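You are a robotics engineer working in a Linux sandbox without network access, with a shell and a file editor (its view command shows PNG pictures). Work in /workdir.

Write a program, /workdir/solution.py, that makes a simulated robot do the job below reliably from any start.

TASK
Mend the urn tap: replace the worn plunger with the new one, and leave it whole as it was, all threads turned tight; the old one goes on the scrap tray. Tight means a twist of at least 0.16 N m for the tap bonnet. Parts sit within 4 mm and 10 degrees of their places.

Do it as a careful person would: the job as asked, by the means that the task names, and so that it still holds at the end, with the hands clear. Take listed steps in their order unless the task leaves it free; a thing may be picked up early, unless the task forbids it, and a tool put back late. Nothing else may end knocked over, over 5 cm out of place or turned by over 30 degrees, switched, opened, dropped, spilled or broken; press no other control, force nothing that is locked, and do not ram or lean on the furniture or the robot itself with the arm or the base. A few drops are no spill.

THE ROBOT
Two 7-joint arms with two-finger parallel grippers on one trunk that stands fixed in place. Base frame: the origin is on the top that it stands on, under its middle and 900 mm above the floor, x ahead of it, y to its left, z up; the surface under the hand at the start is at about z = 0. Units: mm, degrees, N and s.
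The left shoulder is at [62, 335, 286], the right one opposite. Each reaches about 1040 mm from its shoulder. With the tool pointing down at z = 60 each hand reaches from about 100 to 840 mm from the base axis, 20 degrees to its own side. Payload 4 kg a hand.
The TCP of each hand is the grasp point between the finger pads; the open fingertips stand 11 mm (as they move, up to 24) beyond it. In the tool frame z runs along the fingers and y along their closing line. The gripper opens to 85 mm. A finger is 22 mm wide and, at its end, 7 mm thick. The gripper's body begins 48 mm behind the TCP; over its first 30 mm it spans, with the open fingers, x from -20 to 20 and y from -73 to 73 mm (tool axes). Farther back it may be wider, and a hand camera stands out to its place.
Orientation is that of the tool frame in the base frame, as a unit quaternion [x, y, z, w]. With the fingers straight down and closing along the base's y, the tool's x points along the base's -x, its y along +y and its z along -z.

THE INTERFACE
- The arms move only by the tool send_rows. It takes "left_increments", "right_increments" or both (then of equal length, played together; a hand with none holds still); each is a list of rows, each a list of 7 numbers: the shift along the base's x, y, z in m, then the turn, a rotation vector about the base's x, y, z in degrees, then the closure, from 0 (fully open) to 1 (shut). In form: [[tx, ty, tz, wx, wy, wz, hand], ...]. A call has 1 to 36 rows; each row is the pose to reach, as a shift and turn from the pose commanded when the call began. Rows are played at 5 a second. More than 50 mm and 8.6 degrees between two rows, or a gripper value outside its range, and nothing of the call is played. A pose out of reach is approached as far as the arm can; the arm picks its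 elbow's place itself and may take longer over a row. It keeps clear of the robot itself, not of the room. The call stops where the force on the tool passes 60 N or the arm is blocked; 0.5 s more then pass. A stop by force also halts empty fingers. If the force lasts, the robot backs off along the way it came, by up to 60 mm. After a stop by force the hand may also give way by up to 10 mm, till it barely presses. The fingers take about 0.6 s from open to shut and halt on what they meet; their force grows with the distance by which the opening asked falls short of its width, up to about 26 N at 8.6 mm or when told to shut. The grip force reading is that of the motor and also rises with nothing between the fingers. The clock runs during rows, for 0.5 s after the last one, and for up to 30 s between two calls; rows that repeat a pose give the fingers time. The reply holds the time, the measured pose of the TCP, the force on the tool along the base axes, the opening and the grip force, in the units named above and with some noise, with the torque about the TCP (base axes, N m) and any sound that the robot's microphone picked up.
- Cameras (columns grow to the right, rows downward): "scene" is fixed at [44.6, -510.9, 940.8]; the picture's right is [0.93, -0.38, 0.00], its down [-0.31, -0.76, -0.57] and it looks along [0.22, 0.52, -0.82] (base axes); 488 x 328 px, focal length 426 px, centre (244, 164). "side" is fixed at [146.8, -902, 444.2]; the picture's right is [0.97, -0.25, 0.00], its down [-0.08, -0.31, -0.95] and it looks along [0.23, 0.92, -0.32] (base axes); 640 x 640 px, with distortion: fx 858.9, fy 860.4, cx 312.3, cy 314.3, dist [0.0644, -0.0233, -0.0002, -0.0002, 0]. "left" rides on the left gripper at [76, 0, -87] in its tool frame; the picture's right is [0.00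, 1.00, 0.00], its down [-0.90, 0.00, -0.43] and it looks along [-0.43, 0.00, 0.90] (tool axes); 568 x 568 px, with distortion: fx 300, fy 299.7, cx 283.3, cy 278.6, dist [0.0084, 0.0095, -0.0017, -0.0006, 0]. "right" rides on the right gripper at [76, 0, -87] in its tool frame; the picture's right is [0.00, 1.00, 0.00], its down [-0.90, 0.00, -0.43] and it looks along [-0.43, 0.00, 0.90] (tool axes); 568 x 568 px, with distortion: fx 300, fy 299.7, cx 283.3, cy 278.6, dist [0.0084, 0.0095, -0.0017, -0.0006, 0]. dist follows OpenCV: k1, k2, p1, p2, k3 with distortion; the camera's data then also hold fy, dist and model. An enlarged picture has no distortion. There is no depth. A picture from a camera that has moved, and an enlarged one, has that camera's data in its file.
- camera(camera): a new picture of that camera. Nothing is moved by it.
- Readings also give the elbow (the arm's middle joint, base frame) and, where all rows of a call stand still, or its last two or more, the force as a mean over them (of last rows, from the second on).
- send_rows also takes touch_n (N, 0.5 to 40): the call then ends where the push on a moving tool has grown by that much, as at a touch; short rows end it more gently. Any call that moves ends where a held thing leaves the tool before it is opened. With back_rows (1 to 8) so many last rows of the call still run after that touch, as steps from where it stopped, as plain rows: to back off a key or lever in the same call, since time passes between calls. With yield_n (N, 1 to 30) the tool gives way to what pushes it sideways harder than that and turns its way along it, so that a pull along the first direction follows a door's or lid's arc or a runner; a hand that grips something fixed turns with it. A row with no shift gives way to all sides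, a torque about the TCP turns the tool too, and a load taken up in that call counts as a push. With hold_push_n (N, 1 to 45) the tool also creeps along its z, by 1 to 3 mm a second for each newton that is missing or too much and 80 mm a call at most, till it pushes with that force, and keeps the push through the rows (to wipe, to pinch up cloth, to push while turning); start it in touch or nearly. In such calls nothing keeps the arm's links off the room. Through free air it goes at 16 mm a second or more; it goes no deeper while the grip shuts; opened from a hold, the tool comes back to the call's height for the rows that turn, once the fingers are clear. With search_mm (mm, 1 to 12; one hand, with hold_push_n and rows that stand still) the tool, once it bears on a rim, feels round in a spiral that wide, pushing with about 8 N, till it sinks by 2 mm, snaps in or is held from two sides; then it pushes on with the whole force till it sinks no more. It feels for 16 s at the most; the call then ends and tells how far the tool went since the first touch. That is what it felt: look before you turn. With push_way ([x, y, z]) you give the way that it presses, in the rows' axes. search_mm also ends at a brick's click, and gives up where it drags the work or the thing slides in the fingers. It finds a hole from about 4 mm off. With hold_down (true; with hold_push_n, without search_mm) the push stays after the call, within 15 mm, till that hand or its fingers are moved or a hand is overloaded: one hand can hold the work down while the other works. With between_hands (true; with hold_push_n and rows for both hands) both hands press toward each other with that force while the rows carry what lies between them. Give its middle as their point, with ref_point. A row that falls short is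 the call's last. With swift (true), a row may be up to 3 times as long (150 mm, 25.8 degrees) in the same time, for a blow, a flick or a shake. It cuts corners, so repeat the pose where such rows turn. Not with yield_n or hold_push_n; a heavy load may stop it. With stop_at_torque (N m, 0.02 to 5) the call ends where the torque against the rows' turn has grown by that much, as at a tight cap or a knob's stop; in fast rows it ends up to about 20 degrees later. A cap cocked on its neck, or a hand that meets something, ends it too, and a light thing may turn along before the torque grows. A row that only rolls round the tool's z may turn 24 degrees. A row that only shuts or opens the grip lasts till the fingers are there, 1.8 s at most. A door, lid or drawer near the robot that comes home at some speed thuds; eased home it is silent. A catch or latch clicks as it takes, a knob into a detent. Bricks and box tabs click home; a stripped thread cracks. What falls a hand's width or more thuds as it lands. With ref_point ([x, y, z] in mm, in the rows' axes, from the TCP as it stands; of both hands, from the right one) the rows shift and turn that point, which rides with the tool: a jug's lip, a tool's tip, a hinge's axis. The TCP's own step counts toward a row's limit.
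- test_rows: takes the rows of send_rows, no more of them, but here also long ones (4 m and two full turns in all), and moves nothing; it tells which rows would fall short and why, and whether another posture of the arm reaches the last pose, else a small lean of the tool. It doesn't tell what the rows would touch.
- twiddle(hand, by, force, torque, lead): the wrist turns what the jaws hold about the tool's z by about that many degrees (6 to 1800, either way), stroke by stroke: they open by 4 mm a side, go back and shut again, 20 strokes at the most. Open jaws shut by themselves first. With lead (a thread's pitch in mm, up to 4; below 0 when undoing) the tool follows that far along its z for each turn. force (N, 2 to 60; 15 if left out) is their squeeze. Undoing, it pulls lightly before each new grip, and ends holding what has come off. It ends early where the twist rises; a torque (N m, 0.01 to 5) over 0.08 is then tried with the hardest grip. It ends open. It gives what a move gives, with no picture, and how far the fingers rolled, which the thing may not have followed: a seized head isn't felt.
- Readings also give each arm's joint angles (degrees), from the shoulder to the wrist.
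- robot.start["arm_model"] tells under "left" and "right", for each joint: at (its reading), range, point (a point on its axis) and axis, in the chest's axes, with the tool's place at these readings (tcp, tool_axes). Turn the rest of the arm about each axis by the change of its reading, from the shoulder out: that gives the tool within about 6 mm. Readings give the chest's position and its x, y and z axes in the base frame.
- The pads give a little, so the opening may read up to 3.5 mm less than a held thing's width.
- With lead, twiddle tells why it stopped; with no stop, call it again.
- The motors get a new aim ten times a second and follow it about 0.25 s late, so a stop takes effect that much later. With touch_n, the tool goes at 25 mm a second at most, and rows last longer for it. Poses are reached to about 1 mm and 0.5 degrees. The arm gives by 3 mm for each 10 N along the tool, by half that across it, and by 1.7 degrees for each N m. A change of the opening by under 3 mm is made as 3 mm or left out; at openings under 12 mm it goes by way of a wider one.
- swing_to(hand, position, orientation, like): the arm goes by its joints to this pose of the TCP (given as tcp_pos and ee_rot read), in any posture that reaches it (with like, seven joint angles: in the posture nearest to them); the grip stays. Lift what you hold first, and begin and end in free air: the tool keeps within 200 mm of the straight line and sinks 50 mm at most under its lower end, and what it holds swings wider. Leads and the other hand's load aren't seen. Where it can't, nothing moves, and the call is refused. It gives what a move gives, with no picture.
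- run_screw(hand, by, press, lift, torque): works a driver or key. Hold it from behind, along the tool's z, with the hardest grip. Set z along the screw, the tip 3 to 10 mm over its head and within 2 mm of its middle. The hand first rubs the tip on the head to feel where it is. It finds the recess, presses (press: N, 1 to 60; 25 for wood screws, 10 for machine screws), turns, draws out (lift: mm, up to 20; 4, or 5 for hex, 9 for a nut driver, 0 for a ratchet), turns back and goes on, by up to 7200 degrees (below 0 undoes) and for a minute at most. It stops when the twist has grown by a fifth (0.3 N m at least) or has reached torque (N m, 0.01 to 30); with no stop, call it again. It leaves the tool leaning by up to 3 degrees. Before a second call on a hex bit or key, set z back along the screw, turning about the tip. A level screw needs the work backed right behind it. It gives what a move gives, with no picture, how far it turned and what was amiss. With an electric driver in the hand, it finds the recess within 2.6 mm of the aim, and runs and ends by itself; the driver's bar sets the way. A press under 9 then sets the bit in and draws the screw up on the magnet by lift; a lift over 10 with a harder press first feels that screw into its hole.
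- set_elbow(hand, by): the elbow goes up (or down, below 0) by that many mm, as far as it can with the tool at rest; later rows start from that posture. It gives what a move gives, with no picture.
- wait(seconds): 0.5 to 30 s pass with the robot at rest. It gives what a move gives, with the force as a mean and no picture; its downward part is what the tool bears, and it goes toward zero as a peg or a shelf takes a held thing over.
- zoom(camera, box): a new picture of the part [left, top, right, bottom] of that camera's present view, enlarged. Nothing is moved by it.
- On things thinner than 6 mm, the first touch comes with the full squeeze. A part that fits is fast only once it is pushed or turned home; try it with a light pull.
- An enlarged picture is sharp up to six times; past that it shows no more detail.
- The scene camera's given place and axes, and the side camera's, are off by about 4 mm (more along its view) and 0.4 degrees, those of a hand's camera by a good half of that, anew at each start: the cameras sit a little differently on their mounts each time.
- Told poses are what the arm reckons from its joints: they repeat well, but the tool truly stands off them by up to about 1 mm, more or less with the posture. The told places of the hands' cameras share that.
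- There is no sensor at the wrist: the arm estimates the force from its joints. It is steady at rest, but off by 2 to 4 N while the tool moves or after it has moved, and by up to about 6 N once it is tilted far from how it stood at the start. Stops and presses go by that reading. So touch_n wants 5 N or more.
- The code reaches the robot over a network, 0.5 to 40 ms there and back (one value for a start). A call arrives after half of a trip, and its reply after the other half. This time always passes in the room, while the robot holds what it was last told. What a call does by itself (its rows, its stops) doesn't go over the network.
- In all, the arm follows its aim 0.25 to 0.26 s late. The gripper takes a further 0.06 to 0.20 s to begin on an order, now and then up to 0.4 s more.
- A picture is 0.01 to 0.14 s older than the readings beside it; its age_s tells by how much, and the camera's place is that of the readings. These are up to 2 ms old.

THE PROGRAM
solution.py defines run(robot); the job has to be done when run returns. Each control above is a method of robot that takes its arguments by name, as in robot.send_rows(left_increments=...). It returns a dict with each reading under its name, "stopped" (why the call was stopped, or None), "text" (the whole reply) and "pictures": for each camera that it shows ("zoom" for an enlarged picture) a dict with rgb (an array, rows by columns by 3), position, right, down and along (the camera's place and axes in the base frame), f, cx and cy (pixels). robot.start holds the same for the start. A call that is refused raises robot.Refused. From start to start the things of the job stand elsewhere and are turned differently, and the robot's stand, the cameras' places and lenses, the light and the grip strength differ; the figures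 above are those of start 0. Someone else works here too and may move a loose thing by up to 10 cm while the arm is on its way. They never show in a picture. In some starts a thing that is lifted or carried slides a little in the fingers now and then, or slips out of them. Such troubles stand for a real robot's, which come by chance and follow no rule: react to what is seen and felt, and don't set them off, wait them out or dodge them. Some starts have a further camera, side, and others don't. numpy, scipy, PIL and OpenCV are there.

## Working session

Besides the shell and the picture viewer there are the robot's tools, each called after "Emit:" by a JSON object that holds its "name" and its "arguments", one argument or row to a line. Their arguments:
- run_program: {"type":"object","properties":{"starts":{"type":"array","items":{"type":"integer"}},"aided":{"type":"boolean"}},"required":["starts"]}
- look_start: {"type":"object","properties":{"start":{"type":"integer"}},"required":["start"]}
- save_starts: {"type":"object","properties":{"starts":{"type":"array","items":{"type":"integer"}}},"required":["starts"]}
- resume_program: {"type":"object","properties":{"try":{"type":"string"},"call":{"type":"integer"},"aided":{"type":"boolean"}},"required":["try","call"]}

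Start 0 reads:
time: 0.0
left_tcp_pos: [537.7, 77.2, 289.2]
left_ee_rot: [0.0, 1.0, 0.0, 0.0]
left_contact_force: [0.0, 0.0, 0.0]
left_moment: [0.01, 0.0, -0.01]
left_finger_gap: 85.2
left_gripper_force: 0.0
left_joint angles: [17.3, 34.7, -20.6, 63.8, 11.6, 83.5, 144.2]
left_elbow: [287.9, 265.1, 632.9]
right_tcp_pos: [452.0, -301.7, 326.0]
right_ee_rot: [0.0, 1.0, 0.001, 0.0]
right_contact_force: [0.0, 0.0, 0.0]
right_moment: [0.0, 0.01, 0.0]
right_finger_gap: 85.2
right_gripper_force: 0.0
right_joint angles: [-46.2, 32.1, -82.6, 88.3, 31.7, 87.4, 143.4]
right_elbow: [203.2, -495.0, 646.0]
chest position: [-0.0, 0.1, 285.7]
chest axes: [[1.0, 0.0004, 0.0], [-0.0004, 1.0, 0.0], [0.0, 0.0, 1.0]]
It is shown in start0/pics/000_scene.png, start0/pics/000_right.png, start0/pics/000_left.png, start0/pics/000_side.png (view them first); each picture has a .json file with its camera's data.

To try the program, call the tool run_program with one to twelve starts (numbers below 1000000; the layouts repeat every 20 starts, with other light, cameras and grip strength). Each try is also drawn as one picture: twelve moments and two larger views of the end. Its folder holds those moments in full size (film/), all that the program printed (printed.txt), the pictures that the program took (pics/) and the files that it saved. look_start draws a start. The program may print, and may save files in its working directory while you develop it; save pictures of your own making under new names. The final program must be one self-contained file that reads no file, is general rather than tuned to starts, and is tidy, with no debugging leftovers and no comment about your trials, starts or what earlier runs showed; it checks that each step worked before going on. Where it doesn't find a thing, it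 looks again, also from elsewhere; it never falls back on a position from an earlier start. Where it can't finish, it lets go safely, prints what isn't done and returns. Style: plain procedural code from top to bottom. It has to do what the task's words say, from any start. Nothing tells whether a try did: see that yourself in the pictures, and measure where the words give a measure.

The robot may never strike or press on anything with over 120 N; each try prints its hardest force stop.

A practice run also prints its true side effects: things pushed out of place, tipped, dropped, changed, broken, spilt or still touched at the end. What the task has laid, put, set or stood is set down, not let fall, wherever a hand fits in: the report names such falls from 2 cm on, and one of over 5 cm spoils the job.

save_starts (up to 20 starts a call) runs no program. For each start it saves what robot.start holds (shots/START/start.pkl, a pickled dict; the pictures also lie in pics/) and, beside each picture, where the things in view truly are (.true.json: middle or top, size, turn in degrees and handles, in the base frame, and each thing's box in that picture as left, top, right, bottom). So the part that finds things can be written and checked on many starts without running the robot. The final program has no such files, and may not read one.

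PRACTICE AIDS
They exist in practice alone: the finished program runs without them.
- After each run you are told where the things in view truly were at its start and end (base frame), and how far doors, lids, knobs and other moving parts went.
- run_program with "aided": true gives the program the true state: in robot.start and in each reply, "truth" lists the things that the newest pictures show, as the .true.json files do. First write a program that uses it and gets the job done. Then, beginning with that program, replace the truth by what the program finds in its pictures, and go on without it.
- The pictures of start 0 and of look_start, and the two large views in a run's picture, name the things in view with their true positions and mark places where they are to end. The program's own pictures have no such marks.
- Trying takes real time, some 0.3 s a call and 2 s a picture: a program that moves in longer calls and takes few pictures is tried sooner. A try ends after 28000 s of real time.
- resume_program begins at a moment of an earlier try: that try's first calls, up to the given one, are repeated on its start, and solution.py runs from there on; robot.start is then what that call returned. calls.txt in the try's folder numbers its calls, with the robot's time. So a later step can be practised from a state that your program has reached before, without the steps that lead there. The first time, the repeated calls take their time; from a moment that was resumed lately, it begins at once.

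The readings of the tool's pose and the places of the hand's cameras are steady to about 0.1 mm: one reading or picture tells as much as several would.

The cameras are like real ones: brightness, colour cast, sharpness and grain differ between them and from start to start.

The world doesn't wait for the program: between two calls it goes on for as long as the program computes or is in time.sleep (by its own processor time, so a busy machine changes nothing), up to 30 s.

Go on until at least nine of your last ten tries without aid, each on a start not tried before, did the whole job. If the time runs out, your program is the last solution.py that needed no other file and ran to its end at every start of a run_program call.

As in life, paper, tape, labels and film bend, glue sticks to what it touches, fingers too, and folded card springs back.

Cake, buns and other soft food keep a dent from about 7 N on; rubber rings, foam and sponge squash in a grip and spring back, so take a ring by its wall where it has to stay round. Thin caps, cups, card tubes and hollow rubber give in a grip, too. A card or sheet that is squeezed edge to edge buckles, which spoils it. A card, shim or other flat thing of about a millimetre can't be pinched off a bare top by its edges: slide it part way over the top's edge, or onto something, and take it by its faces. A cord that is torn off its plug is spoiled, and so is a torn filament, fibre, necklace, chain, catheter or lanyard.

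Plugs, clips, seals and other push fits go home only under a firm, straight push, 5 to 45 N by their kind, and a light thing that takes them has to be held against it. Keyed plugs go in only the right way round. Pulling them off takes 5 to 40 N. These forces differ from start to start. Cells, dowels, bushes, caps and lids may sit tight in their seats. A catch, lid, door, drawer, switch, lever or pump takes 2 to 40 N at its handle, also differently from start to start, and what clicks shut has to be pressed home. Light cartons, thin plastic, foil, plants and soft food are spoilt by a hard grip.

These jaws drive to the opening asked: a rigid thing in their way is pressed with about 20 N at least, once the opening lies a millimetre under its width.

```bash
cd /workdir; ls -laR . | head -60; cat start0/pics/*.json
```

```text
.:
total 16
drwxr-xr-x  4 agent agent 4096 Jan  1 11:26 .
drwxr-xr-x 22 root  root  4096 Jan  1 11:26 ..
drwxr-xr-x  2 agent agent 4096 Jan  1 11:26 pics
drwxr-xr-x  3 agent agent 4096 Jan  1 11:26 start0

./pics:
total 8
drwxr-xr-x 2 agent agent 4096 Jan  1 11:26 .
drwxr-xr-x 4 agent agent 4096 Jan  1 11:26 ..

./start0:
total 12
drwxr-xr-x 3 agent agent 4096 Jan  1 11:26 .
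drwxr-xr-x 4 agent agent 4096 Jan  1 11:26 ..
drwxr-xr-x 2 agent agent 4096 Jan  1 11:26 pics

./start0/pics:
total 1752
drwxr-xr-x 2 agent agent   4096 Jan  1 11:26 .
drwxr-xr-x 3 agent agent   4096 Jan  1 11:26 ..
-rw-r--r-- 1 agent agent    268 Jan  1  1970 000_left.json
-rw-r--r-- 1 agent agent 442380 Jan  1  1970 000_left.png
-rw-r--r-- 1 agent agent    272 Jan  1  1970 000_right.json
-rw-r--r-- 1 agent agent 447731 Jan  1  1970 000_right.png
-rw-r--r-- 1 agent agent    192 Jan  1  1970 000_scene.json
-rw-r--r-- 1 agent agent 269698 Jan  1  1970 000_scene.png
-rw-r--r-- 1 agent agent    274 Jan  1  1970 000_side.json
-rw-r--r-- 1 agent agent 598992 Jan  1  1970 000_side.png
{"position": [461.4, 77.2, 376.4], "right": [0.0005, 1.0, 0.0002], "down": [0.9031, -0.0005, 0.4295], "along": [0.4295, -0.0, -0.9031], "f": 300.0, "cx": 283.3, "cy": 278.6, "fy": 299.7, "dist": [0.0084, 0.0095, -0.0017, -0.0006, 0], "model": "radial", "age_s": 0.022}{"position": [375.5, -302.5, 412.4], "right": [0.0005, 1.0, 0.0018], "down": [0.9024, -0.0012, 0.4307], "along": [0.4307, 0.0015, -0.9024], "f": 300.0, "cx": 283.3, "cy": 278.6, "fy": 299.7, "dist": [0.0084, 0.0095, -0.0017, -0.0006, 0], "model": "radial", "age_s": 0.031}{"position": [44.6, -510.9, 940.8], "right": [0.925, -0.38, 0.0], "down": [-0.3133, -0.7625, -0.5662], "along": [0.2152, 0.5237, -0.8243], "f": 426.0, "cx": 244.0, "cy": 164.0, "age_s": 0.053}{"position": [146.8, -902.0, 444.2], "right": [0.969, -0.2469, 0.0], "down": [-0.0799, -0.3136, -0.9462], "along": [0.2336, 0.9169, -0.3237], "f": 858.9, "cx": 312.3, "cy": 314.3, "fy": 860.4, "dist": [0.0644, -0.0233, -0.0002, -0.0002, 0], "model": "radial", "age_s": 0.06}
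```

View /workdir/start0/pics/000_scene.png

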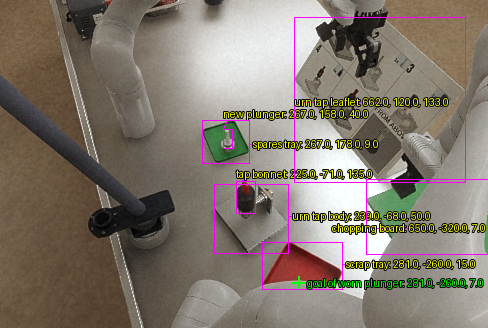

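View /workdir/start0/pics/000_right.png

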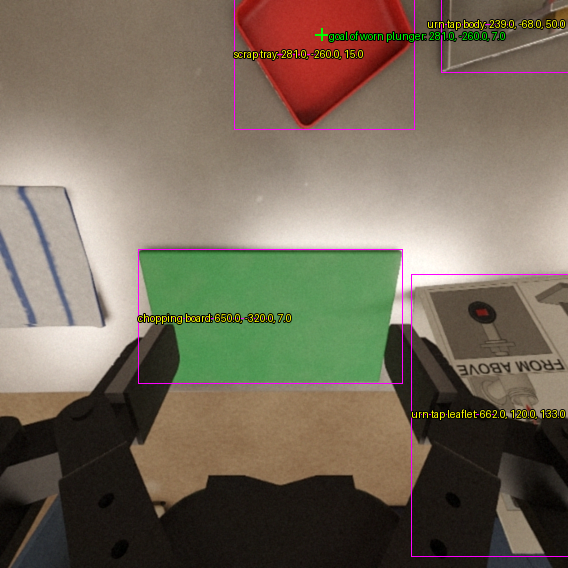

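View /workdir/start0/pics/000_left.png

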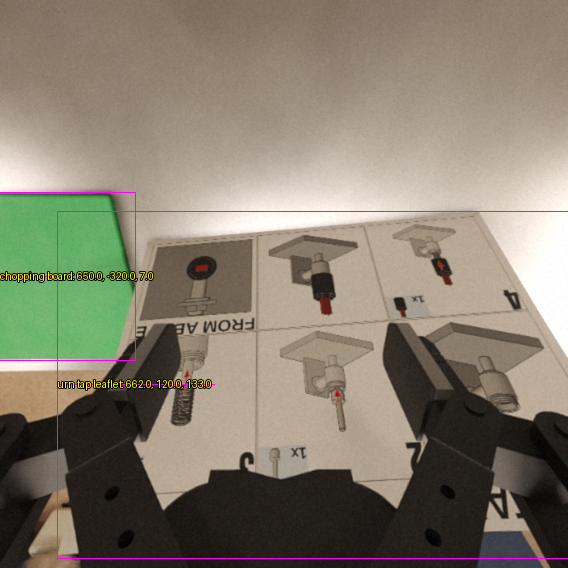

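View /workdir/start0/pics/000_side.png

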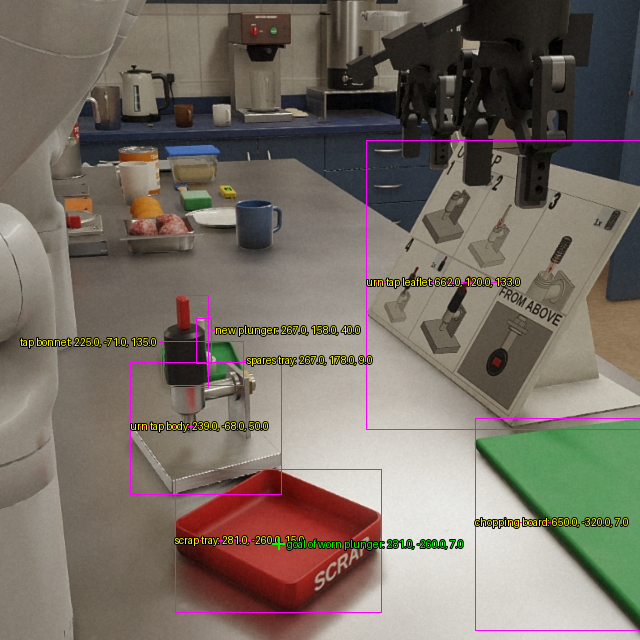

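Emit:
{"name": "save_starts", "arguments": {
  "starts": [0,1,2,3,4,5,6,7,8,9,10,11,12,13,14,15,16,17,18,19]
}}

```text
shots/0: start.pkl, pics/000_scene.true.json, pics/000_right.true.json, pics/000_left.true.json, pics/000_side.true.json
shots/1: start.pkl, pics/000_scene.true.json, pics/000_right.true.json, pics/000_left.true.json, pics/000_side.true.json
shots/2: start.pkl, pics/000_scene.true.json, pics/000_right.true.json, pics/000_left.true.json, pics/000_side.true.json
shots/3: start.pkl, pics/000_scene.true.json, pics/000_right.true.json, pics/000_left.true.json, pics/000_side.true.json
shots/4: start.pkl, pics/000_scene.true.json, pics/000_right.true.json, pics/000_left.true.json, pics/000_side.true.json
shots/5: start.pkl, pics/000_scene.true.json, pics/000_right.true.json, pics/000_left.true.json, pics/000_side.true.json
shots/6: start.pkl, pics/000_scene.true.json, pics/000_right.true.json, pics/000_left.true.json, pics/000_side.true.json
shots/7: start.pkl, pics/000_scene.true.json, pics/000_right.true.json, pics/000_left.true.json, pics/000_side.true.json
shots/8: start.pkl, pics/000_scene.true.json, pics/000_right.true.json, pics/000_left.true.json, pics/000_side.true.json
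shots/9: start.pkl, pics/000_scene.true.json, pics/000_right.true.json, pics/000_left.true.json, pics/000_side.true.json
shots/10: start.pkl, pics/000_scene.true.json, pics/000_right.true.json, pics/000_left.true.json, pics/000_side.true.json
shots/11: start.pkl, pics/000_scene.true.json, pics/000_right.true.json, pics/000_left.true.json, pics/000_side.true.json
shots/12: start.pkl, pics/000_scene.true.json, pics/000_right.true.json, pics/000_left.true.json, pics/000_side.true.json
shots/13: start.pkl, pics/000_scene.true.json, pics/000_right.true.json, pics/000_left.true.json, pics/000_side.true.json
shots/14: start.pkl, pics/000_scene.true.json, pics/000_right.true.json, pics/000_left.true.json, pics/000_side.true.json
shots/15: start.pkl, pics/000_scene.true.json, pics/000_right.true.json, pics/000_left.true.json, pics/000_side.true.json
shots/16: start.pkl, pics/000_scene.true.json, pics/000_right.true.json, pics/000_left.true.json, pics/000_side.true.json
shots/17: start.pkl, pics/000_scene.true.json, pics/000_right.true.json, pics/000_left.true.json, pics/000_side.true.json
shots/18: start.pkl, pics/000_scene.true.json, pics/000_right.true.json, pics/000_left.true.json, pics/000_side.true.json
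shots/19: start.pkl, pics/000_scene.true.json, pics/000_right.true.json, pics/000_left.true.json, pics/000_side.true.json
```

```bash
cd /workdir; ls -R shots | head -40; nproc; free -g; python3 -c "import cv2,scipy,numpy,sys;print(cv2.__version__,scipy.__version__,numpy.__version__,sys.version)"; pip list 2>/dev/null
```

```text
shots:
0
1
10
11
12
13
14
15
16
17
18
19
2
3
4
5
6
7
8
9

shots/0:
pics
start.pkl

shots/0/pics:
000_left.json
000_left.png
000_left.true.json
000_right.json
000_right.png
000_right.true.json
000_scene.json
000_scene.png
000_scene.true.json
000_side.json
000_side.png
000_side.true.json

2
               total        used        free      shared  buff/cache   available
Mem:               3           0           3           0           0           3
Swap:              0           0           0
4.12.0 1.16.1 2.3.5 3.13.15 (main, Aug  5 2026, 12:25:43) [GCC 15.3.0]
```

```bash
cd /workdir; cat shots/0/pics/000_scene.true.json; echo; python3 -c "
import pickle,json
s=pickle.load(open('shots/0/start.pkl','rb'))
for k,v in s.items():
    if k=='pictures':
        for c,p in v.items(): print(c,{a:(b if a!='rgb' else b.shape) for a,b in p.items()})
    else: print(k,':',v)
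"
python3 -c "
import json,glob,pickle
for i in range(20):
    d={}
    for f in glob.glob(f'shots/{i}/pics/*.true.json'):
        j=json.load(open(f))
        for t in (j if isinstance(j,list) else j.get('things',j)):
            d[t['name']]=t
    s=pickle.load(open(f'shots/{i}/start.pkl','rb'))
    print(i,list(s['pictures']),s['left_tcp_pos'],s['right_tcp_pos'])
    for n,t in sorted(d.items()): print('   ',{k:v for k,v in t.items() if k!='box'})
" | head -150
```

```text
{"time_s": 0.0, "things": [{"name": "urn tap body", "centre": [239.0, -68.0, 50.0], "size": [140.0, 120.0, 100.0], "yaw": -77.0, "tilt": 0, "foot_top_z": [0.0, 100.0], "box": [214, 184, 288, 253]}, {"name": "new plunger", "centre": [267.0, 158.0, 40.0], "size": [23.0, 23.0, 72.0], "yaw": -91.0, "tilt": 0, "foot_top_z": [4.0, 76.0], "box": [223, 129, 232, 148]}, {"name": "tap bonnet", "centre": [225.0, -71.0, 135.0], "size": [42.0, 42.0, 90.0], "yaw": -77.0, "tilt": 0, "foot_top_z": [90.0, 180.0], "box": [236, 181, 255, 213]}, {"name": "scrap tray", "centre": [281.0, -260.0, 15.0], "size": [130.0, 140.0, 30.0], "yaw": 36.0, "tilt": 0, "foot_top_z": [0.0, 30.0], "box": [262, 242, 342, 289]}, {"name": "urn tap leaflet", "centre": [662.0, 120.0, 133.0], "size": [420.0, 193.0, 265.0], "yaw": -85.0, "tilt": 0, "foot_top_z": [0.0, 265.0], "box": [294, 17, 465, 182]}, {"name": "chopping board", "centre": [650.0, -320.0, 7.0], "size": [380.0, 250.0, 13.0], "yaw": 90.0, "tilt": 0, "foot_top_z": [0.0, 13.0], "box": [366, 179, 488, 254]}, {"name": "spares tray", "centre": [267.0, 178.0, 9.0], "size": [120.0, 100.0, 18.0], "yaw": -91.0, "tilt": 0, "foot_top_z": [0.0, 18.0], "box": [202, 120, 249, 163]}]}
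stopped : None
text : time: 0.0
left_tcp_pos: [537.7, 77.2, 289.2]
left_ee_rot: [0.0, 1.0, 0.0, 0.0]
left_contact_force: [0.0, 0.0, 0.0]
left_moment: [0.01, 0.0, -0.01]
left_finger_gap: 85.2
left_gripper_force: 0.0
left_joint angles: [17.3, 34.7, -20.6, 63.8, 11.6, 83.5, 144.2]
left_elbow: [287.9, 265.1, 632.9]
right_tcp_pos: [452.0, -301.7, 326.0]
right_ee_rot: [0.0, 1.0, 0.001, 0.0]
right_contact_force: [0.0, 0.0, 0.0]
right_moment: [0.0, 0.01, 0.0]
right_finger_gap: 85.2
right_gripper_force: 0.0
right_joint angles: [-46.2, 32.1, -82.6, 88.3, 31.7, 87.4, 143.4]
right_elbow: [203.2, -495.0, 646.0]
chest position: [-0.0, 0.1, 285.7]
chest axes: [[1.0, 0.0004, 0.0], [-0.0004, 1.0, 0.0], [0.0, 0.0, 1.0]]
time : 0.0
left_tcp_pos : [537.7, 77.2, 289.2]
left_ee_rot : [0.0, 1.0, 0.0, 0.0]
left_contact_force : [0.0, 0.0, 0.0]
left_moment : [0.01, 0.0, -0.01]
left_finger_gap : 85.2
left_gripper_force : 0.0
left_joint angles : [17.3, 34.7, -20.6, 63.8, 11.6, 83.5, 144.2]
left_elbow : [287.9, 265.1, 632.9]
right_tcp_pos : [452.0, -301.7, 326.0]
right_ee_rot : [0.0, 1.0, 0.001, 0.0]
right_contact_force : [0.0, 0.0, 0.0]
right_moment : [0.0, 0.01, 0.0]
right_finger_gap : 85.2
right_gripper_force : 0.0
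right_joint angles : [-46.2, 32.1, -82.6, 88.3, 31.7, 87.4, 143.4]
right_elbow : [203.2, -495.0, 646.0]
chest position : [-0.0, 0.1, 285.7]
chest axes : [[1.0, 0.0004, 0.0], [-0.0004, 1.0, 0.0], [0.0, 0.0, 1.0]]
scene {'position': array([  44.6, -510.9,  940.8]), 'right': array([ 0.925, -0.38 ,  0.   ]), 'down': array([-0.3133, -0.7625, -0.5662]), 'along': array([ 0.2152,  0.5237, -0.8243]), 'f': 426.0, 'cx': 244.0, 'cy': 164.0, 'age_s': 0.053, 'rgb': (328, 488, 3)}
right {'position': array([ 375.5, -302.5,  412.4]), 'right': array([5.0e-04, 1.0e+00, 1.8e-03]), 'down': array([ 0.9024, -0.0012,  0.4307]), 'along': array([ 0.4307,  0.0015, -0.9024]), 'f': 300.0, 'cx': 283.3, 'cy': 278.6, 'fy': 299.7, 'dist': array([ 0.0084,  0.0095, -0.0017, -0.0006,  0.    ]), 'model': 'radial', 'age_s': 0.031, 'rgb': (568, 568, 3)}
left {'position': array([461.4,  77.2, 376.4]), 'right': array([5.e-04, 1.e+00, 2.e-04]), 'down': array([ 9.031e-01, -5.000e-04,  4.295e-01]), 'along': array([ 0.4295, -0.    , -0.9031]), 'f': 300.0, 'cx': 283.3, 'cy': 278.6, 'fy': 299.7, 'dist': array([ 0.0084,  0.0095, -0.0017, -0.0006,  0.    ]), 'model': 'radial', 'age_s': 0.022, 'rgb': (568, 568, 3)}
side {'position': array([ 146.8, -902. ,  444.2]), 'right': array([ 0.969 , -0.2469,  0.    ]), 'down': array([-0.0799, -0.3136, -0.9462]), 'along': array([ 0.2336,  0.9169, -0.3237]), 'f': 858.9, 'cx': 312.3, 'cy': 314.3, 'fy': 860.4, 'dist': array([ 0.0644, -0.0233, -0.0002, -0.0002,  0.    ]), 'model': 'radial', 'age_s': 0.06, 'rgb': (640, 640, 3)}
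arm_model : {'left': {'at': [17.29, 34.65, -20.6, 63.77, 11.62, 83.48, 144.19], 'range': [[-175.0, 175.0], [-126.0, 126.0], [-175.0, 175.0], [2.0, 145.0], [-175.0, 175.0], [-117.0, 117.0], [-175.0, 175.0]], 'point': [[60.0, 330.0, -128.3], [61.6, 335.1, 0.0], [177.7, 305.7, 173.1], [288.4, 265.0, 347.4], [452.8, 138.7, 325.0], [538.0, 77.0, 313.0], [537.9, 76.9, 145.5]], 'axis': [[0.0, 0.0, -1.0], [0.2972, 0.9548, 0.0], [0.5429, -0.169, 0.8226], [0.5545, 0.8078, -0.2], [0.8057, -0.5812, -0.1138], [0.585, 0.811, 0.0], [-0.0002, 0.0002, -1.0]], 'slides': [False, False, False, False, False, False, False], 'tcp': [537.9, 76.9, 3.5], 'tool_axes': [[-1.0, -0.0001, 0.0002], [-0.0001, 1.0, 0.0002], [-0.0002, 0.0002, -1.0]]}, 'right': {'at': [-46.15, 32.06, -82.58, 88.3, 31.71, 87.4, 143.36], 'range': [[-175.0, 175.0], [-126.0, 126.0], [-175.0, 175.0], [2.0, 145.0], [-175.0, 175.0], [-117.0, 117.0], [-175.0, 175.0]], 'point': [[60.0, -330.0, -128.3], [56.1, -333.7, 0.0], [128.9, -418.7, 178.3], [203.1, -494.8, 360.0], [367.1, -366.0, 354.3], [451.9, -302.7, 349.7], [451.9, -302.2, 182.3]], 'axis': [[0.0, 0.0, 1.0], [0.7212, 0.6928, 0.0], [-0.3677, 0.3827, -0.8475], [-0.489, 0.6956, 0.5263], [-0.8015, -0.5964, 0.0434], [-0.5969, 0.8023, 0.0014], [-0.0008, -0.0023, 1.0]], 'slides': [False, False, False, False, False, False, False], 'tcp': [452.0, -301.8, 40.2], 'tool_axes': [[-1.0, 0.0, -0.0008], [0.0, 1.0, 0.0023], [0.0008, 0.0023, -1.0]]}}
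0 ['scene', 'right', 'left', 'side'] [537.7, 77.2, 289.2] [452.0, -301.7, 326.0]
    {'name': 'chopping board', 'centre': [650.0, -320.0, 7.0], 'size': [380.0, 250.0, 13.0], 'yaw': 90.0, 'tilt': 0, 'foot_top_z': [0.0, 13.0]}
    {'name': 'new plunger', 'centre': [267.0, 158.0, 40.0], 'size': [23.0, 23.0, 72.0], 'yaw': -91.0, 'tilt': 0, 'foot_top_z': [4.0, 76.0]}
    {'name': 'scrap tray', 'centre': [281.0, -260.0, 15.0], 'size': [130.0, 140.0, 30.0], 'yaw': 36.0, 'tilt': 0, 'foot_top_z': [0.0, 30.0]}
    {'name': 'spares tray', 'centre': [267.0, 178.0, 9.0], 'size': [120.0, 100.0, 18.0], 'yaw': -91.0, 'tilt': 0, 'foot_top_z': [0.0, 18.0]}
    {'name': 'tap bonnet', 'centre': [225.0, -71.0, 135.0], 'size': [42.0, 42.0, 90.0], 'yaw': -77.0, 'tilt': 0, 'foot_top_z': [90.0, 180.0]}
    {'name': 'urn tap body', 'centre': [239.0, -68.0, 50.0], 'size': [140.0, 120.0, 100.0], 'yaw': -77.0, 'tilt': 0, 'foot_top_z': [0.0, 100.0]}
    {'name': 'urn tap leaflet', 'centre': [662.0, 120.0, 133.0], 'size': [420.0, 193.0, 265.0], 'yaw': -85.0, 'tilt': 0, 'foot_top_z': [0.0, 265.0]}
1 ['scene', 'right', 'left', 'side'] [381.9, 256.5, 331.1] [459.3, -26.5, 364.0]
    {'name': 'chopping board', 'centre': [650.0, -220.0, 7.0], 'size': [380.0, 250.0, 13.0], 'yaw': 90.0, 'tilt': 0, 'foot_top_z': [0.0, 13.0]}
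    {'name': 'new plunger', 'centre': [336.0, 312.0, 40.0], 'size': [23.0, 23.0, 72.0], 'yaw': -71.0, 'tilt': 0, 'foot_top_z': [4.0, 76.0]}
    {'name': 'scrap tray', 'centre': [205.0, -153.0, 15.0], 'size': [130.0, 140.0, 30.0], 'yaw': 4.0, 'tilt': 0, 'foot_top_z': [0.0, 30.0]}
    {'name': 'spares tray', 'centre': [330.0, 331.0, 9.0], 'size': [120.0, 100.0, 18.0], 'yaw': -71.0, 'tilt': 0, 'foot_top_z': [0.0, 18.0]}
    {'name': 'tap bonnet', 'centre': [287.0, 66.0, 135.0], 'size': [42.0, 42.0, 90.0], 'yaw': -51.0, 'tilt': 0, 'foot_top_z': [90.0, 180.0]}
    {'name': 'urn tap body', 'centre': [299.0, 75.0, 50.0], 'size': [140.0, 120.0, 100.0], 'yaw': -51.0, 'tilt': 0, 'foot_top_z': [0.0, 100.0]}
    {'name': 'urn tap leaflet', 'centre': [603.0, 302.0, 133.0], 'size': [420.0, 193.0, 265.0], 'yaw': -84.0, 'tilt': 0, 'foot_top_z': [0.0, 265.0]}
2 ['scene', 'right', 'left', 'side'] [536.5, 86.0, 317.0] [481.3, -440.0, 311.9]
    {'name': 'chopping board', 'centre': [600.0, -420.0, 7.0], 'size': [380.0, 250.0, 13.0], 'yaw': 90.0, 'tilt': 0, 'foot_top_z': [0.0, 13.0]}
    {'name': 'new plunger', 'centre': [269.0, 114.0, 40.0], 'size': [23.0, 23.0, 72.0], 'yaw': -70.0, 'tilt': 0, 'foot_top_z': [4.0, 76.0]}
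    {'name': 'scrap tray', 'centre': [278.0, -262.0, 15.0], 'size': [130.0, 140.0, 30.0], 'yaw': -76.0, 'tilt': 0, 'foot_top_z': [0.0, 30.0]}
    {'name': 'spares tray', 'centre': [262.0, 133.0, 9.0], 'size': [120.0, 100.0, 18.0], 'yaw': -70.0, 'tilt': 0, 'foot_top_z': [0.0, 18.0]}
    {'name': 'tap bonnet', 'centre': [157.0, -57.0, 135.0], 'size': [42.0, 42.0, 90.0], 'yaw': -88.0, 'tilt': 0, 'foot_top_z': [90.0, 180.0]}
    {'name': 'urn tap body', 'centre': [172.0, -56.0, 50.0], 'size': [140.0, 120.0, 100.0], 'yaw': -88.0, 'tilt': 0, 'foot_top_z': [0.0, 100.0]}
    {'name': 'urn tap leaflet', 'centre': [586.0, 77.0, 133.0], 'size': [420.0, 193.0, 265.0], 'yaw': -106.0, 'tilt': 0, 'foot_top_z': [0.0, 265.0]}
3 ['scene', 'right', 'left', 'side'] [344.0, 150.6, 356.9] [344.7, -151.0, 387.3]
    {'name': 'new plunger', 'centre': [303.0, 257.0, 40.0], 'size': [23.0, 23.0, 72.0], 'yaw': -65.0, 'tilt': 0, 'foot_top_z': [4.0, 76.0]}
    {'name': 'scrap tray', 'centre': [223.0, -196.0, 15.0], 'size': [130.0, 140.0, 30.0], 'yaw': 78.0, 'tilt': 0, 'foot_top_z': [0.0, 30.0]}
    {'name': 'spares tray', 'centre': [294.0, 275.0, 9.0], 'size': [120.0, 100.0, 18.0], 'yaw': -65.0, 'tilt': 0, 'foot_top_z': [0.0, 18.0]}
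    {'name': 'tap bonnet', 'centre': [326.0, 12.0, 135.0], 'size': [42.0, 42.0, 90.0], 'yaw': -27.0, 'tilt': 0, 'foot_top_z': [90.0, 180.0]}
    {'name': 'urn tap body', 'centre': [332.0, 26.0, 50.0], 'size': [140.0, 120.0, 100.0], 'yaw': -27.0, 'tilt': 0, 'foot_top_z': [0.0, 100.0]}
    {'name': 'urn tap leaflet', 'centre': [626.0, 151.0, 133.0], 'size': [420.0, 193.0, 265.0], 'yaw': -89.0, 'tilt': 0, 'foot_top_z': [0.0, 265.0]}
4 ['scene', 'right', 'left', 'side'] [369.7, 74.9, 345.8] [441.8, -318.2, 303.3]
    {'name': 'chopping board', 'centre': [650.0, -370.0, 7.0], 'size': [380.0, 250.0, 13.0], 'yaw': 90.0, 'tilt': 0, 'foot_top_z': [0.0, 13.0]}
    {'name': 'new plunger', 'centre': [274.0, 161.0, 40.0], 'size': [23.0, 23.0, 72.0], 'yaw': -88.0, 'tilt': 0, 'foot_top_z': [4.0, 76.0]}
    {'name': 'scrap tray', 'centre': [311.0, -298.0, 15.0], 'size': [130.0, 140.0, 30.0], 'yaw': -78.0, 'tilt': 0, 'foot_top_z': [0.0, 30.0]}
    {'name': 'spares tray', 'centre': [273.0, 181.0, 9.0], 'size': [120.0, 100.0, 18.0], 'yaw': -88.0, 'tilt': 0, 'foot_top_z': [0.0, 18.0]}
    {'name': 'tap bonnet', 'centre': [371.0, -71.0, 135.0], 'size': [42.0, 42.0, 90.0], 'yaw': -134.0, 'tilt': 0, 'foot_top_z': [90.0, 180.0]}
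    {'name': 'urn tap body', 'centre': [382.0, -81.0, 50.0], 'size': [140.0, 120.0, 100.0], 'yaw': -134.0, 'tilt': 0, 'foot_top_z': [0.0, 100.0]}
    {'name': 'urn tap leaflet', 'centre': [622.0, 112.0, 133.0], 'size': [420.0, 193.0, 265.0], 'yaw': -96.0, 'tilt': 0, 'foot_top_z': [0.0, 265.0]}
5 ['scene', 'right', 'left', 'side'] [372.3, 270.0, 322.7] [452.4, -82.7, 335.9]
    {'name': 'chopping board', 'centre': [600.0, -320.0, 7.0], 'size': [380.0, 250.0, 13.0], 'yaw': 90.0, 'tilt': 0, 'foot_top_z': [0.0, 13.0]}
    {'name': 'new plunger', 'centre': [244.0, 219.0, 40.0], 'size': [23.0, 23.0, 72.0], 'yaw': -98.0, 'tilt': 0, 'foot_top_z': [4.0, 76.0]}
    {'name': 'scrap tray', 'centre': [255.0, -182.0, 15.0], 'size': [130.0, 140.0, 30.0], 'yaw': 95.0, 'tilt': 0, 'foot_top_z': [0.0, 30.0]}
    {'name': 'spares tray', 'centre': [247.0, 239.0, 9.0], 'size': [120.0, 100.0, 18.0], 'yaw': -98.0, 'tilt': 0, 'foot_top_z': [0.0, 18.0]}
    {'name': 'tap bonnet', 'centre': [142.0, 61.0, 135.0], 'size': [42.0, 42.0, 90.0], 'yaw': -68.0, 'tilt': 0, 'foot_top_z': [90.0, 180.0]}
    {'name': 'urn tap body', 'centre': [156.0, 67.0, 50.0], 'size': [140.0, 120.0, 100.0], 'yaw': -68.0, 'tilt': 0, 'foot_top_z': [0.0, 100.0]}
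    {'name': 'urn tap leaflet', 'centre': [496.0, 171.0, 133.0], 'size': [420.0, 193.0, 265.0], 'yaw': -102.0, 'tilt': 0, 'foot_top_z': [0.0, 265.0]}
6 ['scene', 'right', 'left', 'side'] [438.1, 139.8, 300.0] [371.1, -271.1, 323.2]
    {'name': 'chopping board', 'centre': [600.0, -320.0, 7.0], 'size': [380.0, 250.0, 13.0], 'yaw': 90.0, 'tilt': 0, 'foot_top_z': [0.0, 13.0]}
    {'name': 'new plunger', 'centre': [300.0, 195.0, 40.0], 'size': [23.0, 23.0, 72.0], 'yaw': -95.0, 'tilt': 0, 'foot_top_z': [4.0, 76.0]}
    {'name': 'scrap tray', 'centre': [234.0, -255.0, 15.0], 'size': [130.0, 140.0, 30.0], 'yaw': -16.0, 'tilt': 0, 'foot_top_z': [0.0, 30.0]}
    {'name': 'spares tray', 'centre': [302.0, 215.0, 9.0], 'size': [120.0, 100.0, 18.0], 'yaw': -95.0, 'tilt': 0, 'foot_top_z': [0.0, 18.0]}
    {'name': 'tap bonnet', 'centre': [162.0, -30.0, 135.0], 'size': [42.0, 42.0, 90.0], 'yaw': -59.0, 'tilt': 0, 'foot_top_z': [90.0, 180.0]}
    {'name': 'urn tap body', 'centre': [175.0, -22.0, 50.0], 'size': [140.0, 120.0, 100.0], 'yaw': -59.0, 'tilt': 0, 'foot_top_z': [0.0, 100.0]}
    {'name': 'urn tap leaflet', 'centre': [582.0, 156.0, 133.0], 'size': [420.0, 193.0, 265.0], 'yaw': -108.0, 'tilt': 0, 'foot_top_z': [0.0, 265.0]}
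7 ['scene', 'right', 'left', 'side'] [454.6, 72.1, 381.0] [514.9, -418.8, 321.6]
    {'name': 'chopping board', 'centre': [650.0, -420.0, 7.0], 'size': [380.0, 250.0, 13.0], 'yaw': 90.0, 'tilt': 0, 'foot_top_z': [0.0, 13.0]}
    {'name': 'new plunger', 'centre': [300.0, 116.0, 40.0], 'size': [23.0, 23.0, 72.0], 'yaw': -97.0, 'tilt': 0, 'foot_top_z': [4.0, 76.0]}
    {'name': 'scrap tray', 'centre': [251.0, -319.0, 15.0], 'size': [130.0, 140.0, 30.0], 'yaw': 57.0, 'tilt': 0, 'foot_top_z': [0.0, 30.0]}
    {'name': 'spares tray', 'centre': [302.0, 136.0, 9.0], 'size': [120.0, 100.0, 18.0], 'yaw': -97.0, 'tilt': 0, 'foot_top_z': [0.0, 18.0]}
    {'name': 'tap bonnet', 'centre': [352.0, -79.0, 135.0], 'size': [42.0, 42.0, 90.0], 'yaw': -129.0, 'tilt': 0, 'foot_top_z': [90.0, 180.0]}
    {'name': 'urn tap body', 'centre': [364.0, -88.0, 50.0], 'size': [140.0, 120.0, 100.0], 'yaw': -129.0, 'tilt': 0, 'foot_top_z': [0.0, 100.0]}
    {'name': 'urn tap leaflet', 'centre': [628.0, 120.0, 133.0], 'size': [420.0, 193.0, 265.0], 'yaw': -73.0, 'tilt': 0, 'foot_top_z': [0.0, 265.0]}
8 ['scene', 'right', 'left', 'side'] [451.1, 88.4, 306.1] [339.1, -161.1, 396.3]
    {'name': 'new plunger', 'centre': [211.0, 165.0, 40.0], 'size': [23.0, 23.0, 72.0], 'yaw': -99.0, 'tilt': 0, 'foot_top_z': [4.0, 76.0]}
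    {'name': 'scrap tray', 'centre': [214.0, -297.0, 15.0], 'size': [130.0, 140.0, 30.0], 'yaw': 110.0, 'tilt': 0, 'foot_top_z': [0.0, 30.0]}
    {'name': 'spares tray', 'centre': [214.0, 185.0, 9.0], 'size': [120.0, 100.0, 18.0], 'yaw': -99.0, 'tilt': 0, 'foot_top_z': [0.0, 18.0]}
    {'name': 'tap bonnet', 'centre': [261.0, -19.0, 135.0], 'size': [42.0, 42.0, 90.0], 'yaw': -43.0, 'tilt': 0, 'foot_top_z': [90.0, 180.0]}
    {'name': 'urn tap body', 'centre': [272.0, -8.0, 50.0], 'size': [140.0, 120.0, 100.0], 'yaw': -43.0, 'tilt': 0, 'foot_top_z': [0.0, 100.0]}
    {'name': 'urn tap leaflet', 'centre': [560.0, 81.0, 133.0], 'size': [420.0, 193.0, 265.0], 'yaw': -97.0, 'tilt': 0, 'foot_top_z': [0.0, 265.0]}
9 ['scene', 'right', 'left', 'side'] [389.1, 245.3, 298.7] [447.0, -109.7, 297.4]
    {'name': 'chopping board', 'centre': [550.0, -270.0, 7.0], 'size': [380.0, 250.0, 13.0], 'yaw': 90.0, 'tilt': 0, 'foot_top_z': [0.0, 13.0]}
    {'name': 'new plunger', 'centre': [216.0, 253.0, 40.0], 'size': [23.0, 23.0, 72.0], 'yaw': -107.0, 'tilt': 0, 'foot_top_z': [4.0, 76.0]}
    {'name': 'scrap tray', 'centre': [199.0, -196.0, 15.0], 'size': [130.0, 140.0, 30.0], 'yaw': 148.0, 'tilt': 0, 'foot_top_z': [0.0, 30.0]}
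    {'name': 'spares tray', 'centre': [222.0, 272.0, 9.0], 'size': [120.0, 100.0, 18.0], 'yaw': -107.0, 'tilt': 0, 'foot_top_z': [0.0, 18.0]}
    {'name': 'tap bonnet', 'centre': [161.0, 11.0, 135.0], 'size': [42.0, 42.0, 90.0], 'yaw': -58.0, 'tilt': 0, 'foot_top_z': [90.0, 180.0]}
    {'name': 'urn tap body', 'centre': [174.0, 18.0, 50.0], 'size': [140.0, 120.0, 100.0], 'yaw': -58.0, 'tilt': 0, 'foot_top_z': [0.0, 100.0]}
    {'name': 'urn tap leaflet', 'centre': [512.0, 221.0, 133.0], 'size': [420.0, 193.0, 265.0], 'yaw': -81.0, 'tilt': 0, 'foot_top_z': [0.0, 265.0]}
10 ['scene', 'right', 'left', 'side'] [438.0, 321.1, 300.2] [375.5, -21.9, 306.6]
    {'name': 'chopping board', 'centre': [550.0, -270.0, 7.0], 'size': [380.0, 250.0, 13.0], 'yaw': 90.0, 'tilt': 0, 'foot_top_z': [0.0, 13.0]}
    {'name': 'new plunger', 'centre': [236.0, 223.0, 40.0], 'size': [23.0, 23.0, 72.0], 'yaw': -81.0, 'tilt': 0, 'foot_top_z': [4.0, 76.0]}
    {'name': 'scrap tray', 'centre': [264.0, -175.0, 15.0], 'size': [130.0, 140.0, 30.0], 'yaw': -162.0, 'tilt': 0, 'foot_top_z': [0.0, 30.0]}
    {'name': 'spares tray', 'centre': [233.0, 242.0, 9.0], 'size': [120.0, 100.0, 18.0], 'yaw': -81.0, 'tilt': 0, 'foot_top_z': [0.0, 18.0]}
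    {'name': 'tap bonnet', 'centre': [200.0, 65.0, 135.0], 'size': [42.0, 42.0, 90.0], 'yaw': -19.0, 'tilt': 0, 'foot_top_z': [90.0, 180.0]}
    {'name': 'urn tap body', 'centre': [205.0, 79.0, 50.0], 'size': [140.0, 120.0, 100.0], 'yaw': -19.0, 'tilt': 0, 'foot_top_z': [0.0, 100.0]}
    {'name': 'urn tap leaflet', 'centre': [486.0, 209.0, 133.0], 'size': [420.0, 193.0, 265.0], 'yaw': -104.0, 'tilt': 0, 'foot_top_z': [0.0, 265.0]}
11 ['scene', 'right', 'left', 'side'] [460.3, 478.8, 350.4] [375.9, 9.7, 321.6]
    {'name': 'chopping board', 'centre': [550.0, -220.0, 7.0], 'size': [380.0, 250.0, 13.0], 'yaw': 90.0, 'tilt': 0, 'foot_top_z': [0.0, 13.0]}
    {'name': 'new plunger', 'centre': [203.0, 306.0, 40.0], 'size': [23.0, 23.0, 72.0], 'yaw': -110.0, 'tilt': 0, 'foot_top_z': [4.0, 76.0]}
    {'name': 'scrap tray', 'centre': [149.0, -88.0, 15.0], 'size': [130.0, 140.0, 30.0], 'yaw': 173.0, 'tilt': 0, 'foot_top_z': [0.0, 30.0]}
    {'name': 'tap bonnet', 'centre': [280.0, 127.0, 135.0], 'size': [42.0, 42.0, 90.0], 'yaw': -138.0, 'tilt': 0, 'foot_top_z': [90.0, 180.0]}
    {'name': 'urn tap body', 'centre': [290.0, 116.0, 50.0], 'size': [140.0, 120.0, 100.0], 'yaw': -138.0, 'tilt': 0, 'foot_top_z': [0.0, 100.0]}
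    {'name': 'urn tap leaflet', 'centre': [551.0, 264.0, 133.0], 'size': [420.0, 193.0, 265.0], 'yaw': -101.0, 'tilt': 0, 'foot_top_z': [0.0, 265.0]}
12 ['scene', 'right', 'left', 'side'] [346.4, 146.8, 382.3] [424.8, -175.6, 313.4]
    {'name': 'chopping board', 'centre': [600.0, -320.0, 7.0], 'size': [380.0, 250.0, 13.0], 'yaw': 90.0, 'tilt': 0, 'foot_top_z': [0.0, 13.0]}
    {'name': 'new plunger', 'centre': [207.0, 190.0, 40.0], 'size': [23.0, 23.0, 72.0], 'yaw': -114.0, 'tilt': 0, 'foot_top_z': [4.0, 76.0]}
    {'name': 'scrap tray', 'centre': [208.0, -215.0, 15.0], 'size': [130.0, 140.0, 30.0], 'yaw': -58.0, 'tilt': 0, 'foot_top_z': [0.0, 30.0]}
    {'name': 'spares tray', 'centre': [215.0, 209.0, 9.0], 'size': [120.0, 100.0, 18.0], 'yaw': -114.0, 'tilt': 0, 'foot_top_z': [0.0, 18.0]}
    {'name': 'tap bonnet', 'centre': [244.0, -3.0, 135.0], 'size': [42.0, 42.0, 90.0], 'yaw': -149.0, 'tilt': 0, 'foot_top_z': [90.0, 180.0]}
    {'name': 'urn tap body', 'centre': [252.0, -16.0, 50.0], 'size': [140.0, 120.0, 100.0], 'yaw': -149.0, 'tilt': 0, 'foot_top_z': [0.0, 100.0]}
    {'name': 'urn tap leaflet', 'centre': [513.0, 203.0, 133.0], 'size': [420.0, 193.0, 265.0], 'yaw': -89.0, 'tilt': 0, 'foot_top_z': [0.0, 265.0]}
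13 ['scene', 'right', 'left', 'side'] [426.7, 336.9, 375.5] [372.0, -54.7, 330.7]
    {'name': 'new plunger', 'centre': [269.0, 247.0, 40.0], 'size': [23.0, 23.0, 72.0], 'yaw': -97.0, 'tilt': 0, 'foot_top_z': [4.0, 76.0]}
    {'name': 'scrap tray', 'centre': [255.0, -161.0, 15.0], 'size': [130.0, 140.0, 30.0], 'yaw': -115.0, 'tilt': 0, 'foot_top_z': [0.0, 30.0]}
    {'name': 'spares tray', 'centre': [272.0, 267.0, 9.0], 'size': [120.0, 100.0, 18.0], 'yaw': -97.0, 'tilt': 0, 'foot_top_z': [0.0, 18.0]}
    {'name': 'tap bonnet', 'centre': [281.0, 64.0, 135.0], 'size': [42.0, 42.0, 90.0], 'yaw': -90.0, 'tilt': 0, 'foot_top_z': [90.0, 180.0]}
    {'name': 'urn tap body', 'centre': [296.0, 64.0, 50.0], 'size': [140.0, 120.0, 100.0], 'yaw': -90.0, 'tilt': 0, 'foot_top_z': [0.0, 100.0]}
    {'name': 'urn tap leaflet', 'centre': [592.0, 245.0, 133.0], 'size': [420.0, 193.0, 265.0], 'yaw': -101.0, 'tilt': 0, 'foot_top_z': [0.0, 265.0]}
14 ['scene', 'right', 'left', 'side'] [420.3, 465.6, 359.1] [376.3, 3.2, 354.8]
    {'name': 'chopping board', 'centre': [550.0, -220.0, 7.0], 'size': [380.0, 250.0, 13.0], 'yaw': 90.0, 'tilt': 0, 'foot_top_z': [0.0, 13.0]}
    {'name': 'new plunger', 'centre': [219.0, 321.0, 40.0], 'size': [23.0, 23.0, 72.0], 'yaw': -80.0, 'tilt': 0, 'foot_top_z': [4.0, 76.0]}
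    {'name': 'scrap tray', 'centre': [230.0, -158.0, 15.0], 'size': [130.0, 140.0, 30.0], 'yaw': -152.0, 'tilt': 0, 'foot_top_z': [0.0, 30.0]}
    {'name': 'spares tray', 'centre': [215.0, 341.0, 9.0], 'size': [120.0, 100.0, 18.0], 'yaw': -80.0, 'tilt': 0, 'foot_top_z': [0.0, 18.0]}
    {'name': 'tap bonnet', 'centre': [166.0, 119.0, 135.0], 'size': [42.0, 42.0, 90.0], 'yaw': -43.0, 'tilt': 0, 'foot_top_z': [90.0, 180.0]}
    {'name': 'urn tap body', 'centre': [177.0, 130.0, 50.0], 'size': [140.0, 120.0, 100.0], 'yaw': -43.0, 'tilt': 0, 'foot_top_z': [0.0, 100.0]}
    {'name': 'urn tap leaflet', 'centre': [499.0, 281.0, 133.0], 'size': [420.0, 193.0, 265.0], 'yaw': -96.0, 'tilt': 0, 'foot_top_z': [0.0, 265.0]}
15 ['scene', 'right', 'left', 'side'] [456.8, 51.9, 371.9] [410.9, -356.4, 294.0]
    {'name': 'chopping board', 'centre': [600.0, -370.0, 7.0], 'size': [380.0, 250.0, 13.0], 'yaw': 90.0, 'tilt': 0, 'foot_top_z': [0.0, 13.0]}
    {'name': 'new plunger', 'centre': [235.0, 134.0, 40.0], 'size': [23.0, 23.0, 72.0], 'yaw': -98.0, 'tilt': 0, 'foot_top_z': [4.0, 76.0]}
    {'name': 'scrap tray', 'centre': [292.0, -319.0, 15.0], 'size': [130.0, 140.0, 30.0], 'yaw': -38.0, 'tilt': 0, 'foot_top_z': [0.0, 30.0]}
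    {'name': 'spares tray', 'centre': [238.0, 153.0, 9.0], 'size': [120.0, 100.0, 18.0], 'yaw': -98.0, 'tilt': 0, 'foot_top_z': [0.0, 18.0]}
    {'name': 'tap bonnet', 'centre': [285.0, -82.0, 135.0], 'size': [42.0, 42.0, 90.0], 'yaw': -81.0, 'tilt': 0, 'foot_top_z': [90.0, 180.0]}
    {'name': 'urn tap body', 'centre': [300.0, -80.0, 50.0], 'size': [140.0, 120.0, 100.0], 'yaw': -81.0, 'tilt': 0, 'foot_top_z': [0.0, 100.0]}
    {'name': 'urn tap leaflet', 'centre': [568.0, 78.0, 133.0], 'size': [420.0, 193.0, 265.0], 'yaw': -83.0, 'tilt': 0, 'foot_top_z': [0.0, 265.0]}
16 ['scene', 'right', 'left', 'side'] [336.7, 168.3, 385.3] [437.3, -140.4, 304.1]
    {'name': 'chopping board', 'centre': [650.0, -320.0, 7.0], 'size': [380.0, 250.0, 13.0], 'yaw': 90.0, 'tilt': 0, 'foot_top_z': [0.0, 13.0]}
    {'name': 'new plunger', 'centre': [324.0, 179.0, 40.0], 'size': [23.0, 23.0, 72.0], 'yaw': -93.0, 'tilt': 0, 'foot_top_z': [4.0, 76.0]}
    {'name': 'scrap tray', 'centre': [367.0, -218.0, 15.0], 'size': [130.0, 140.0, 30.0], 'yaw': 62.0, 'tilt': 0, 'foot_top_z': [0.0, 30.0]}
    {'name': 'spares tray', 'centre': [325.0, 199.0, 9.0], 'size': [120.0, 100.0, 18.0], 'yaw': -93.0, 'tilt': 0, 'foot_top_z': [0.0, 18.0]}
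    {'name': 'tap bonnet', 'centre': [209.0, 35.0, 135.0], 'size': [42.0, 42.0, 90.0], 'yaw': -122.0, 'tilt': 0, 'foot_top_z': [90.0, 180.0]}
    {'name': 'urn tap body', 'centre': [222.0, 27.0, 50.0], 'size': [140.0, 120.0, 100.0], 'yaw': -122.0, 'tilt': 0, 'foot_top_z': [0.0, 100.0]}
    {'name': 'urn tap leaflet', 'centre': [531.0, 200.0, 133.0], 'size': [420.0, 193.0, 265.0], 'yaw': -87.0, 'tilt': 0, 'foot_top_z': [0.0, 265.0]}
17 ['scene', 'right', 'left', 'side'] [500.7, 211.4, 307.2] [348.0, -143.1, 386.6]
    {'name': 'new plunger', 'centre': [305.0, 214.0, 40.0], 'size': [23.0, 23.0, 72.0], 'yaw': -115.0, 'tilt': 0, 'foot_top_z': [4.0, 76.0]}
    {'name': 'scrap tray', 'centre': [294.0, -209.0, 15.0], 'size': [130.0, 140.0, 30.0], 'yaw': -131.0, 'tilt': 0, 'foot_top_z': [0.0, 30.0]}
    {'name': 'spares tray', 'centre': [313.0, 233.0, 9.0], 'size': [120.0, 100.0, 18.0], 'yaw': -115.0, 'tilt': 0, 'foot_top_z': [0.0, 18.0]}
    {'name': 'tap bonnet', 'centre': [206.0, 17.0, 135.0], 'size': [42.0, 42.0, 90.0], 'yaw': -106.0, 'tilt': 0, 'foot_top_z': [90.0, 180.0]}
    {'name': 'urn tap body', 'centre': [220.0, 13.0, 50.0], 'size': [140.0, 120.0, 100.0], 'yaw': -106.0, 'tilt': 0, 'foot_top_z': [0.0, 100.0]}
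    {'name': 'urn tap leaflet', 'centre': [611.0, 238.0, 133.0], 'size': [420.0, 193.0, 265.0], 'yaw': -85.0, 'tilt': 0, 'foot_top_z': [0.0, 265.0]}
18 ['scene', 'right', 'left', 'side'] [468.0, 276.2, 314.0] [431.8, -159.8, 341.4]
    {'name': 'chopping board', 'centre': [550.0, -320.0, 7.0], 'size': [380.0, 250.0, 13.0], 'yaw': 90.0, 'tilt': 0, 'foot_top_z': [0.0, 13.0]}
    {'name': 'new plunger', 'centre': [237.0, 190.0, 40.0], 'size': [23.0, 23.0, 72.0], 'yaw': -82.0, 'tilt': 0, 'foot_top_z': [4.0, 76.0]}
    {'name': 'scrap tray', 'centre': [140.0, -166.0, 15.0], 'size': [130.0, 140.0, 30.0], 'yaw': -118.0, 'tilt': 0, 'foot_top_z': [0.0, 30.0]}
    {'name': 'spares tray', 'centre': [234.0, 210.0, 9.0], 'size': [120.0, 100.0, 18.0], 'yaw': -82.0, 'tilt': 0, 'foot_top_z': [0.0, 18.0]}
    {'name': 'tap bonnet', 'centre': [234.0, 28.0, 135.0], 'size': [42.0, 42.0, 90.0], 'yaw': -80.0, 'tilt': 0, 'foot_top_z': [90.0, 180.0]}
    {'name': 'urn tap body', 'centre': [248.0, 31.0, 50.0], 'size': [140.0, 120.0, 100.0], 'yaw': -80.0, 'tilt': 0, 'foot_top_z': [0.0, 100.0]}
    {'name': 'urn tap leaflet', 'centre': [514.0, 141.0, 133.0], 'size': [420.0, 193.0, 265.0], 'yaw': -105.0, 'tilt': 0, 'foot_top_z': [0.0, 265.0]}
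19 ['scene', 'right', 'left', 'side'] [362.7, 100.5, 367.4] [487.9, -238.9, 293.1]
    {'name': 'chopping board', 'centre': [650.0, -370.0, 7.0], 'size': [380.0, 250.0, 13.0], 'yaw': 90.0, 'tilt': 0, 'foot_top_z': [0.0, 13.0]}
    {'name': 'new plunger', 'centre': [322.0, 159.0, 40.0], 'size': [23.0, 23.0, 72.0], 'yaw': -97.0, 'tilt': 0, 'foot_top_z': [4.0, 76.0]}
```

```bash
cd /workdir; mkdir -p tmp; python3 -c "
import pickle,cv2,numpy as np
ims=[];sd=[]
for i in range(20):
    s=pickle.load(open(f'shots/{i}/start.pkl','rb'))
    im=s['pictures']['scene']['rgb'].copy(); cv2.putText(im,str(i),(5,20),0,.7,(255,255,0),2); ims.append(im)
    if 'side' in s['pictures']:
        im=cv2.resize(s['pictures']['side']['rgb'],(400,400)); cv2.putText(im,str(i),(5,20),0,.7,(255,255,0),2); sd.append(im)
    else: sd.append(np.zeros((400,400,3),np.uint8))
    print(i,s['pictures']['scene']['position'],s['pictures']['scene']['f'])
cv2.imwrite('tmp/scenes.png',np.vstack([np.hstack(ims[i*4:i*4+4]) for i in range(5)])[:,:,::-1])
cv2.imwrite('tmp/sides.png',np.vstack([np.hstack(sd[i*5:i*5+5]) for i in range(4)])[:,:,::-1])
"
```

```text
0 [  44.6 -510.9  940.8] 426.0
1 [-131.  -423.1  839.4] 411.1
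2 [-336.3 -621.5  746.7] 434.0
3 [690.8 399.4 866. ] 356.4
4 [-166.  -412.7  897.8] 450.6
5 [-275.4  875.4  986.4] 450.6
6 [310.3 795.5 677.9] 420.5
7 [ 164.8 -710.8  804.5] 360.2
8 [-98.  335.  933.4] 370.9
9 [221.2 691.5 773.1] 387.0
10 [-259.2 -391.5  808.4] 450.6
11 [-196.7 -514.   649.4] 393.2
12 [-164.5 -426.9  879.4] 406.2
13 [162.3 810.9 725.6] 450.6
14 [-660.1 -629.3  810.4] 450.6
15 [-368.7  345.2  637.5] 450.6
16 [ -678.5 -1016.9  1135.9] 450.6
17 [ 676.8 -479.8  819.9] 372.6
18 [-246.4 -492.8  771. ] 405.1
19 [ -90.7 -626.5  855.4] 450.6
```

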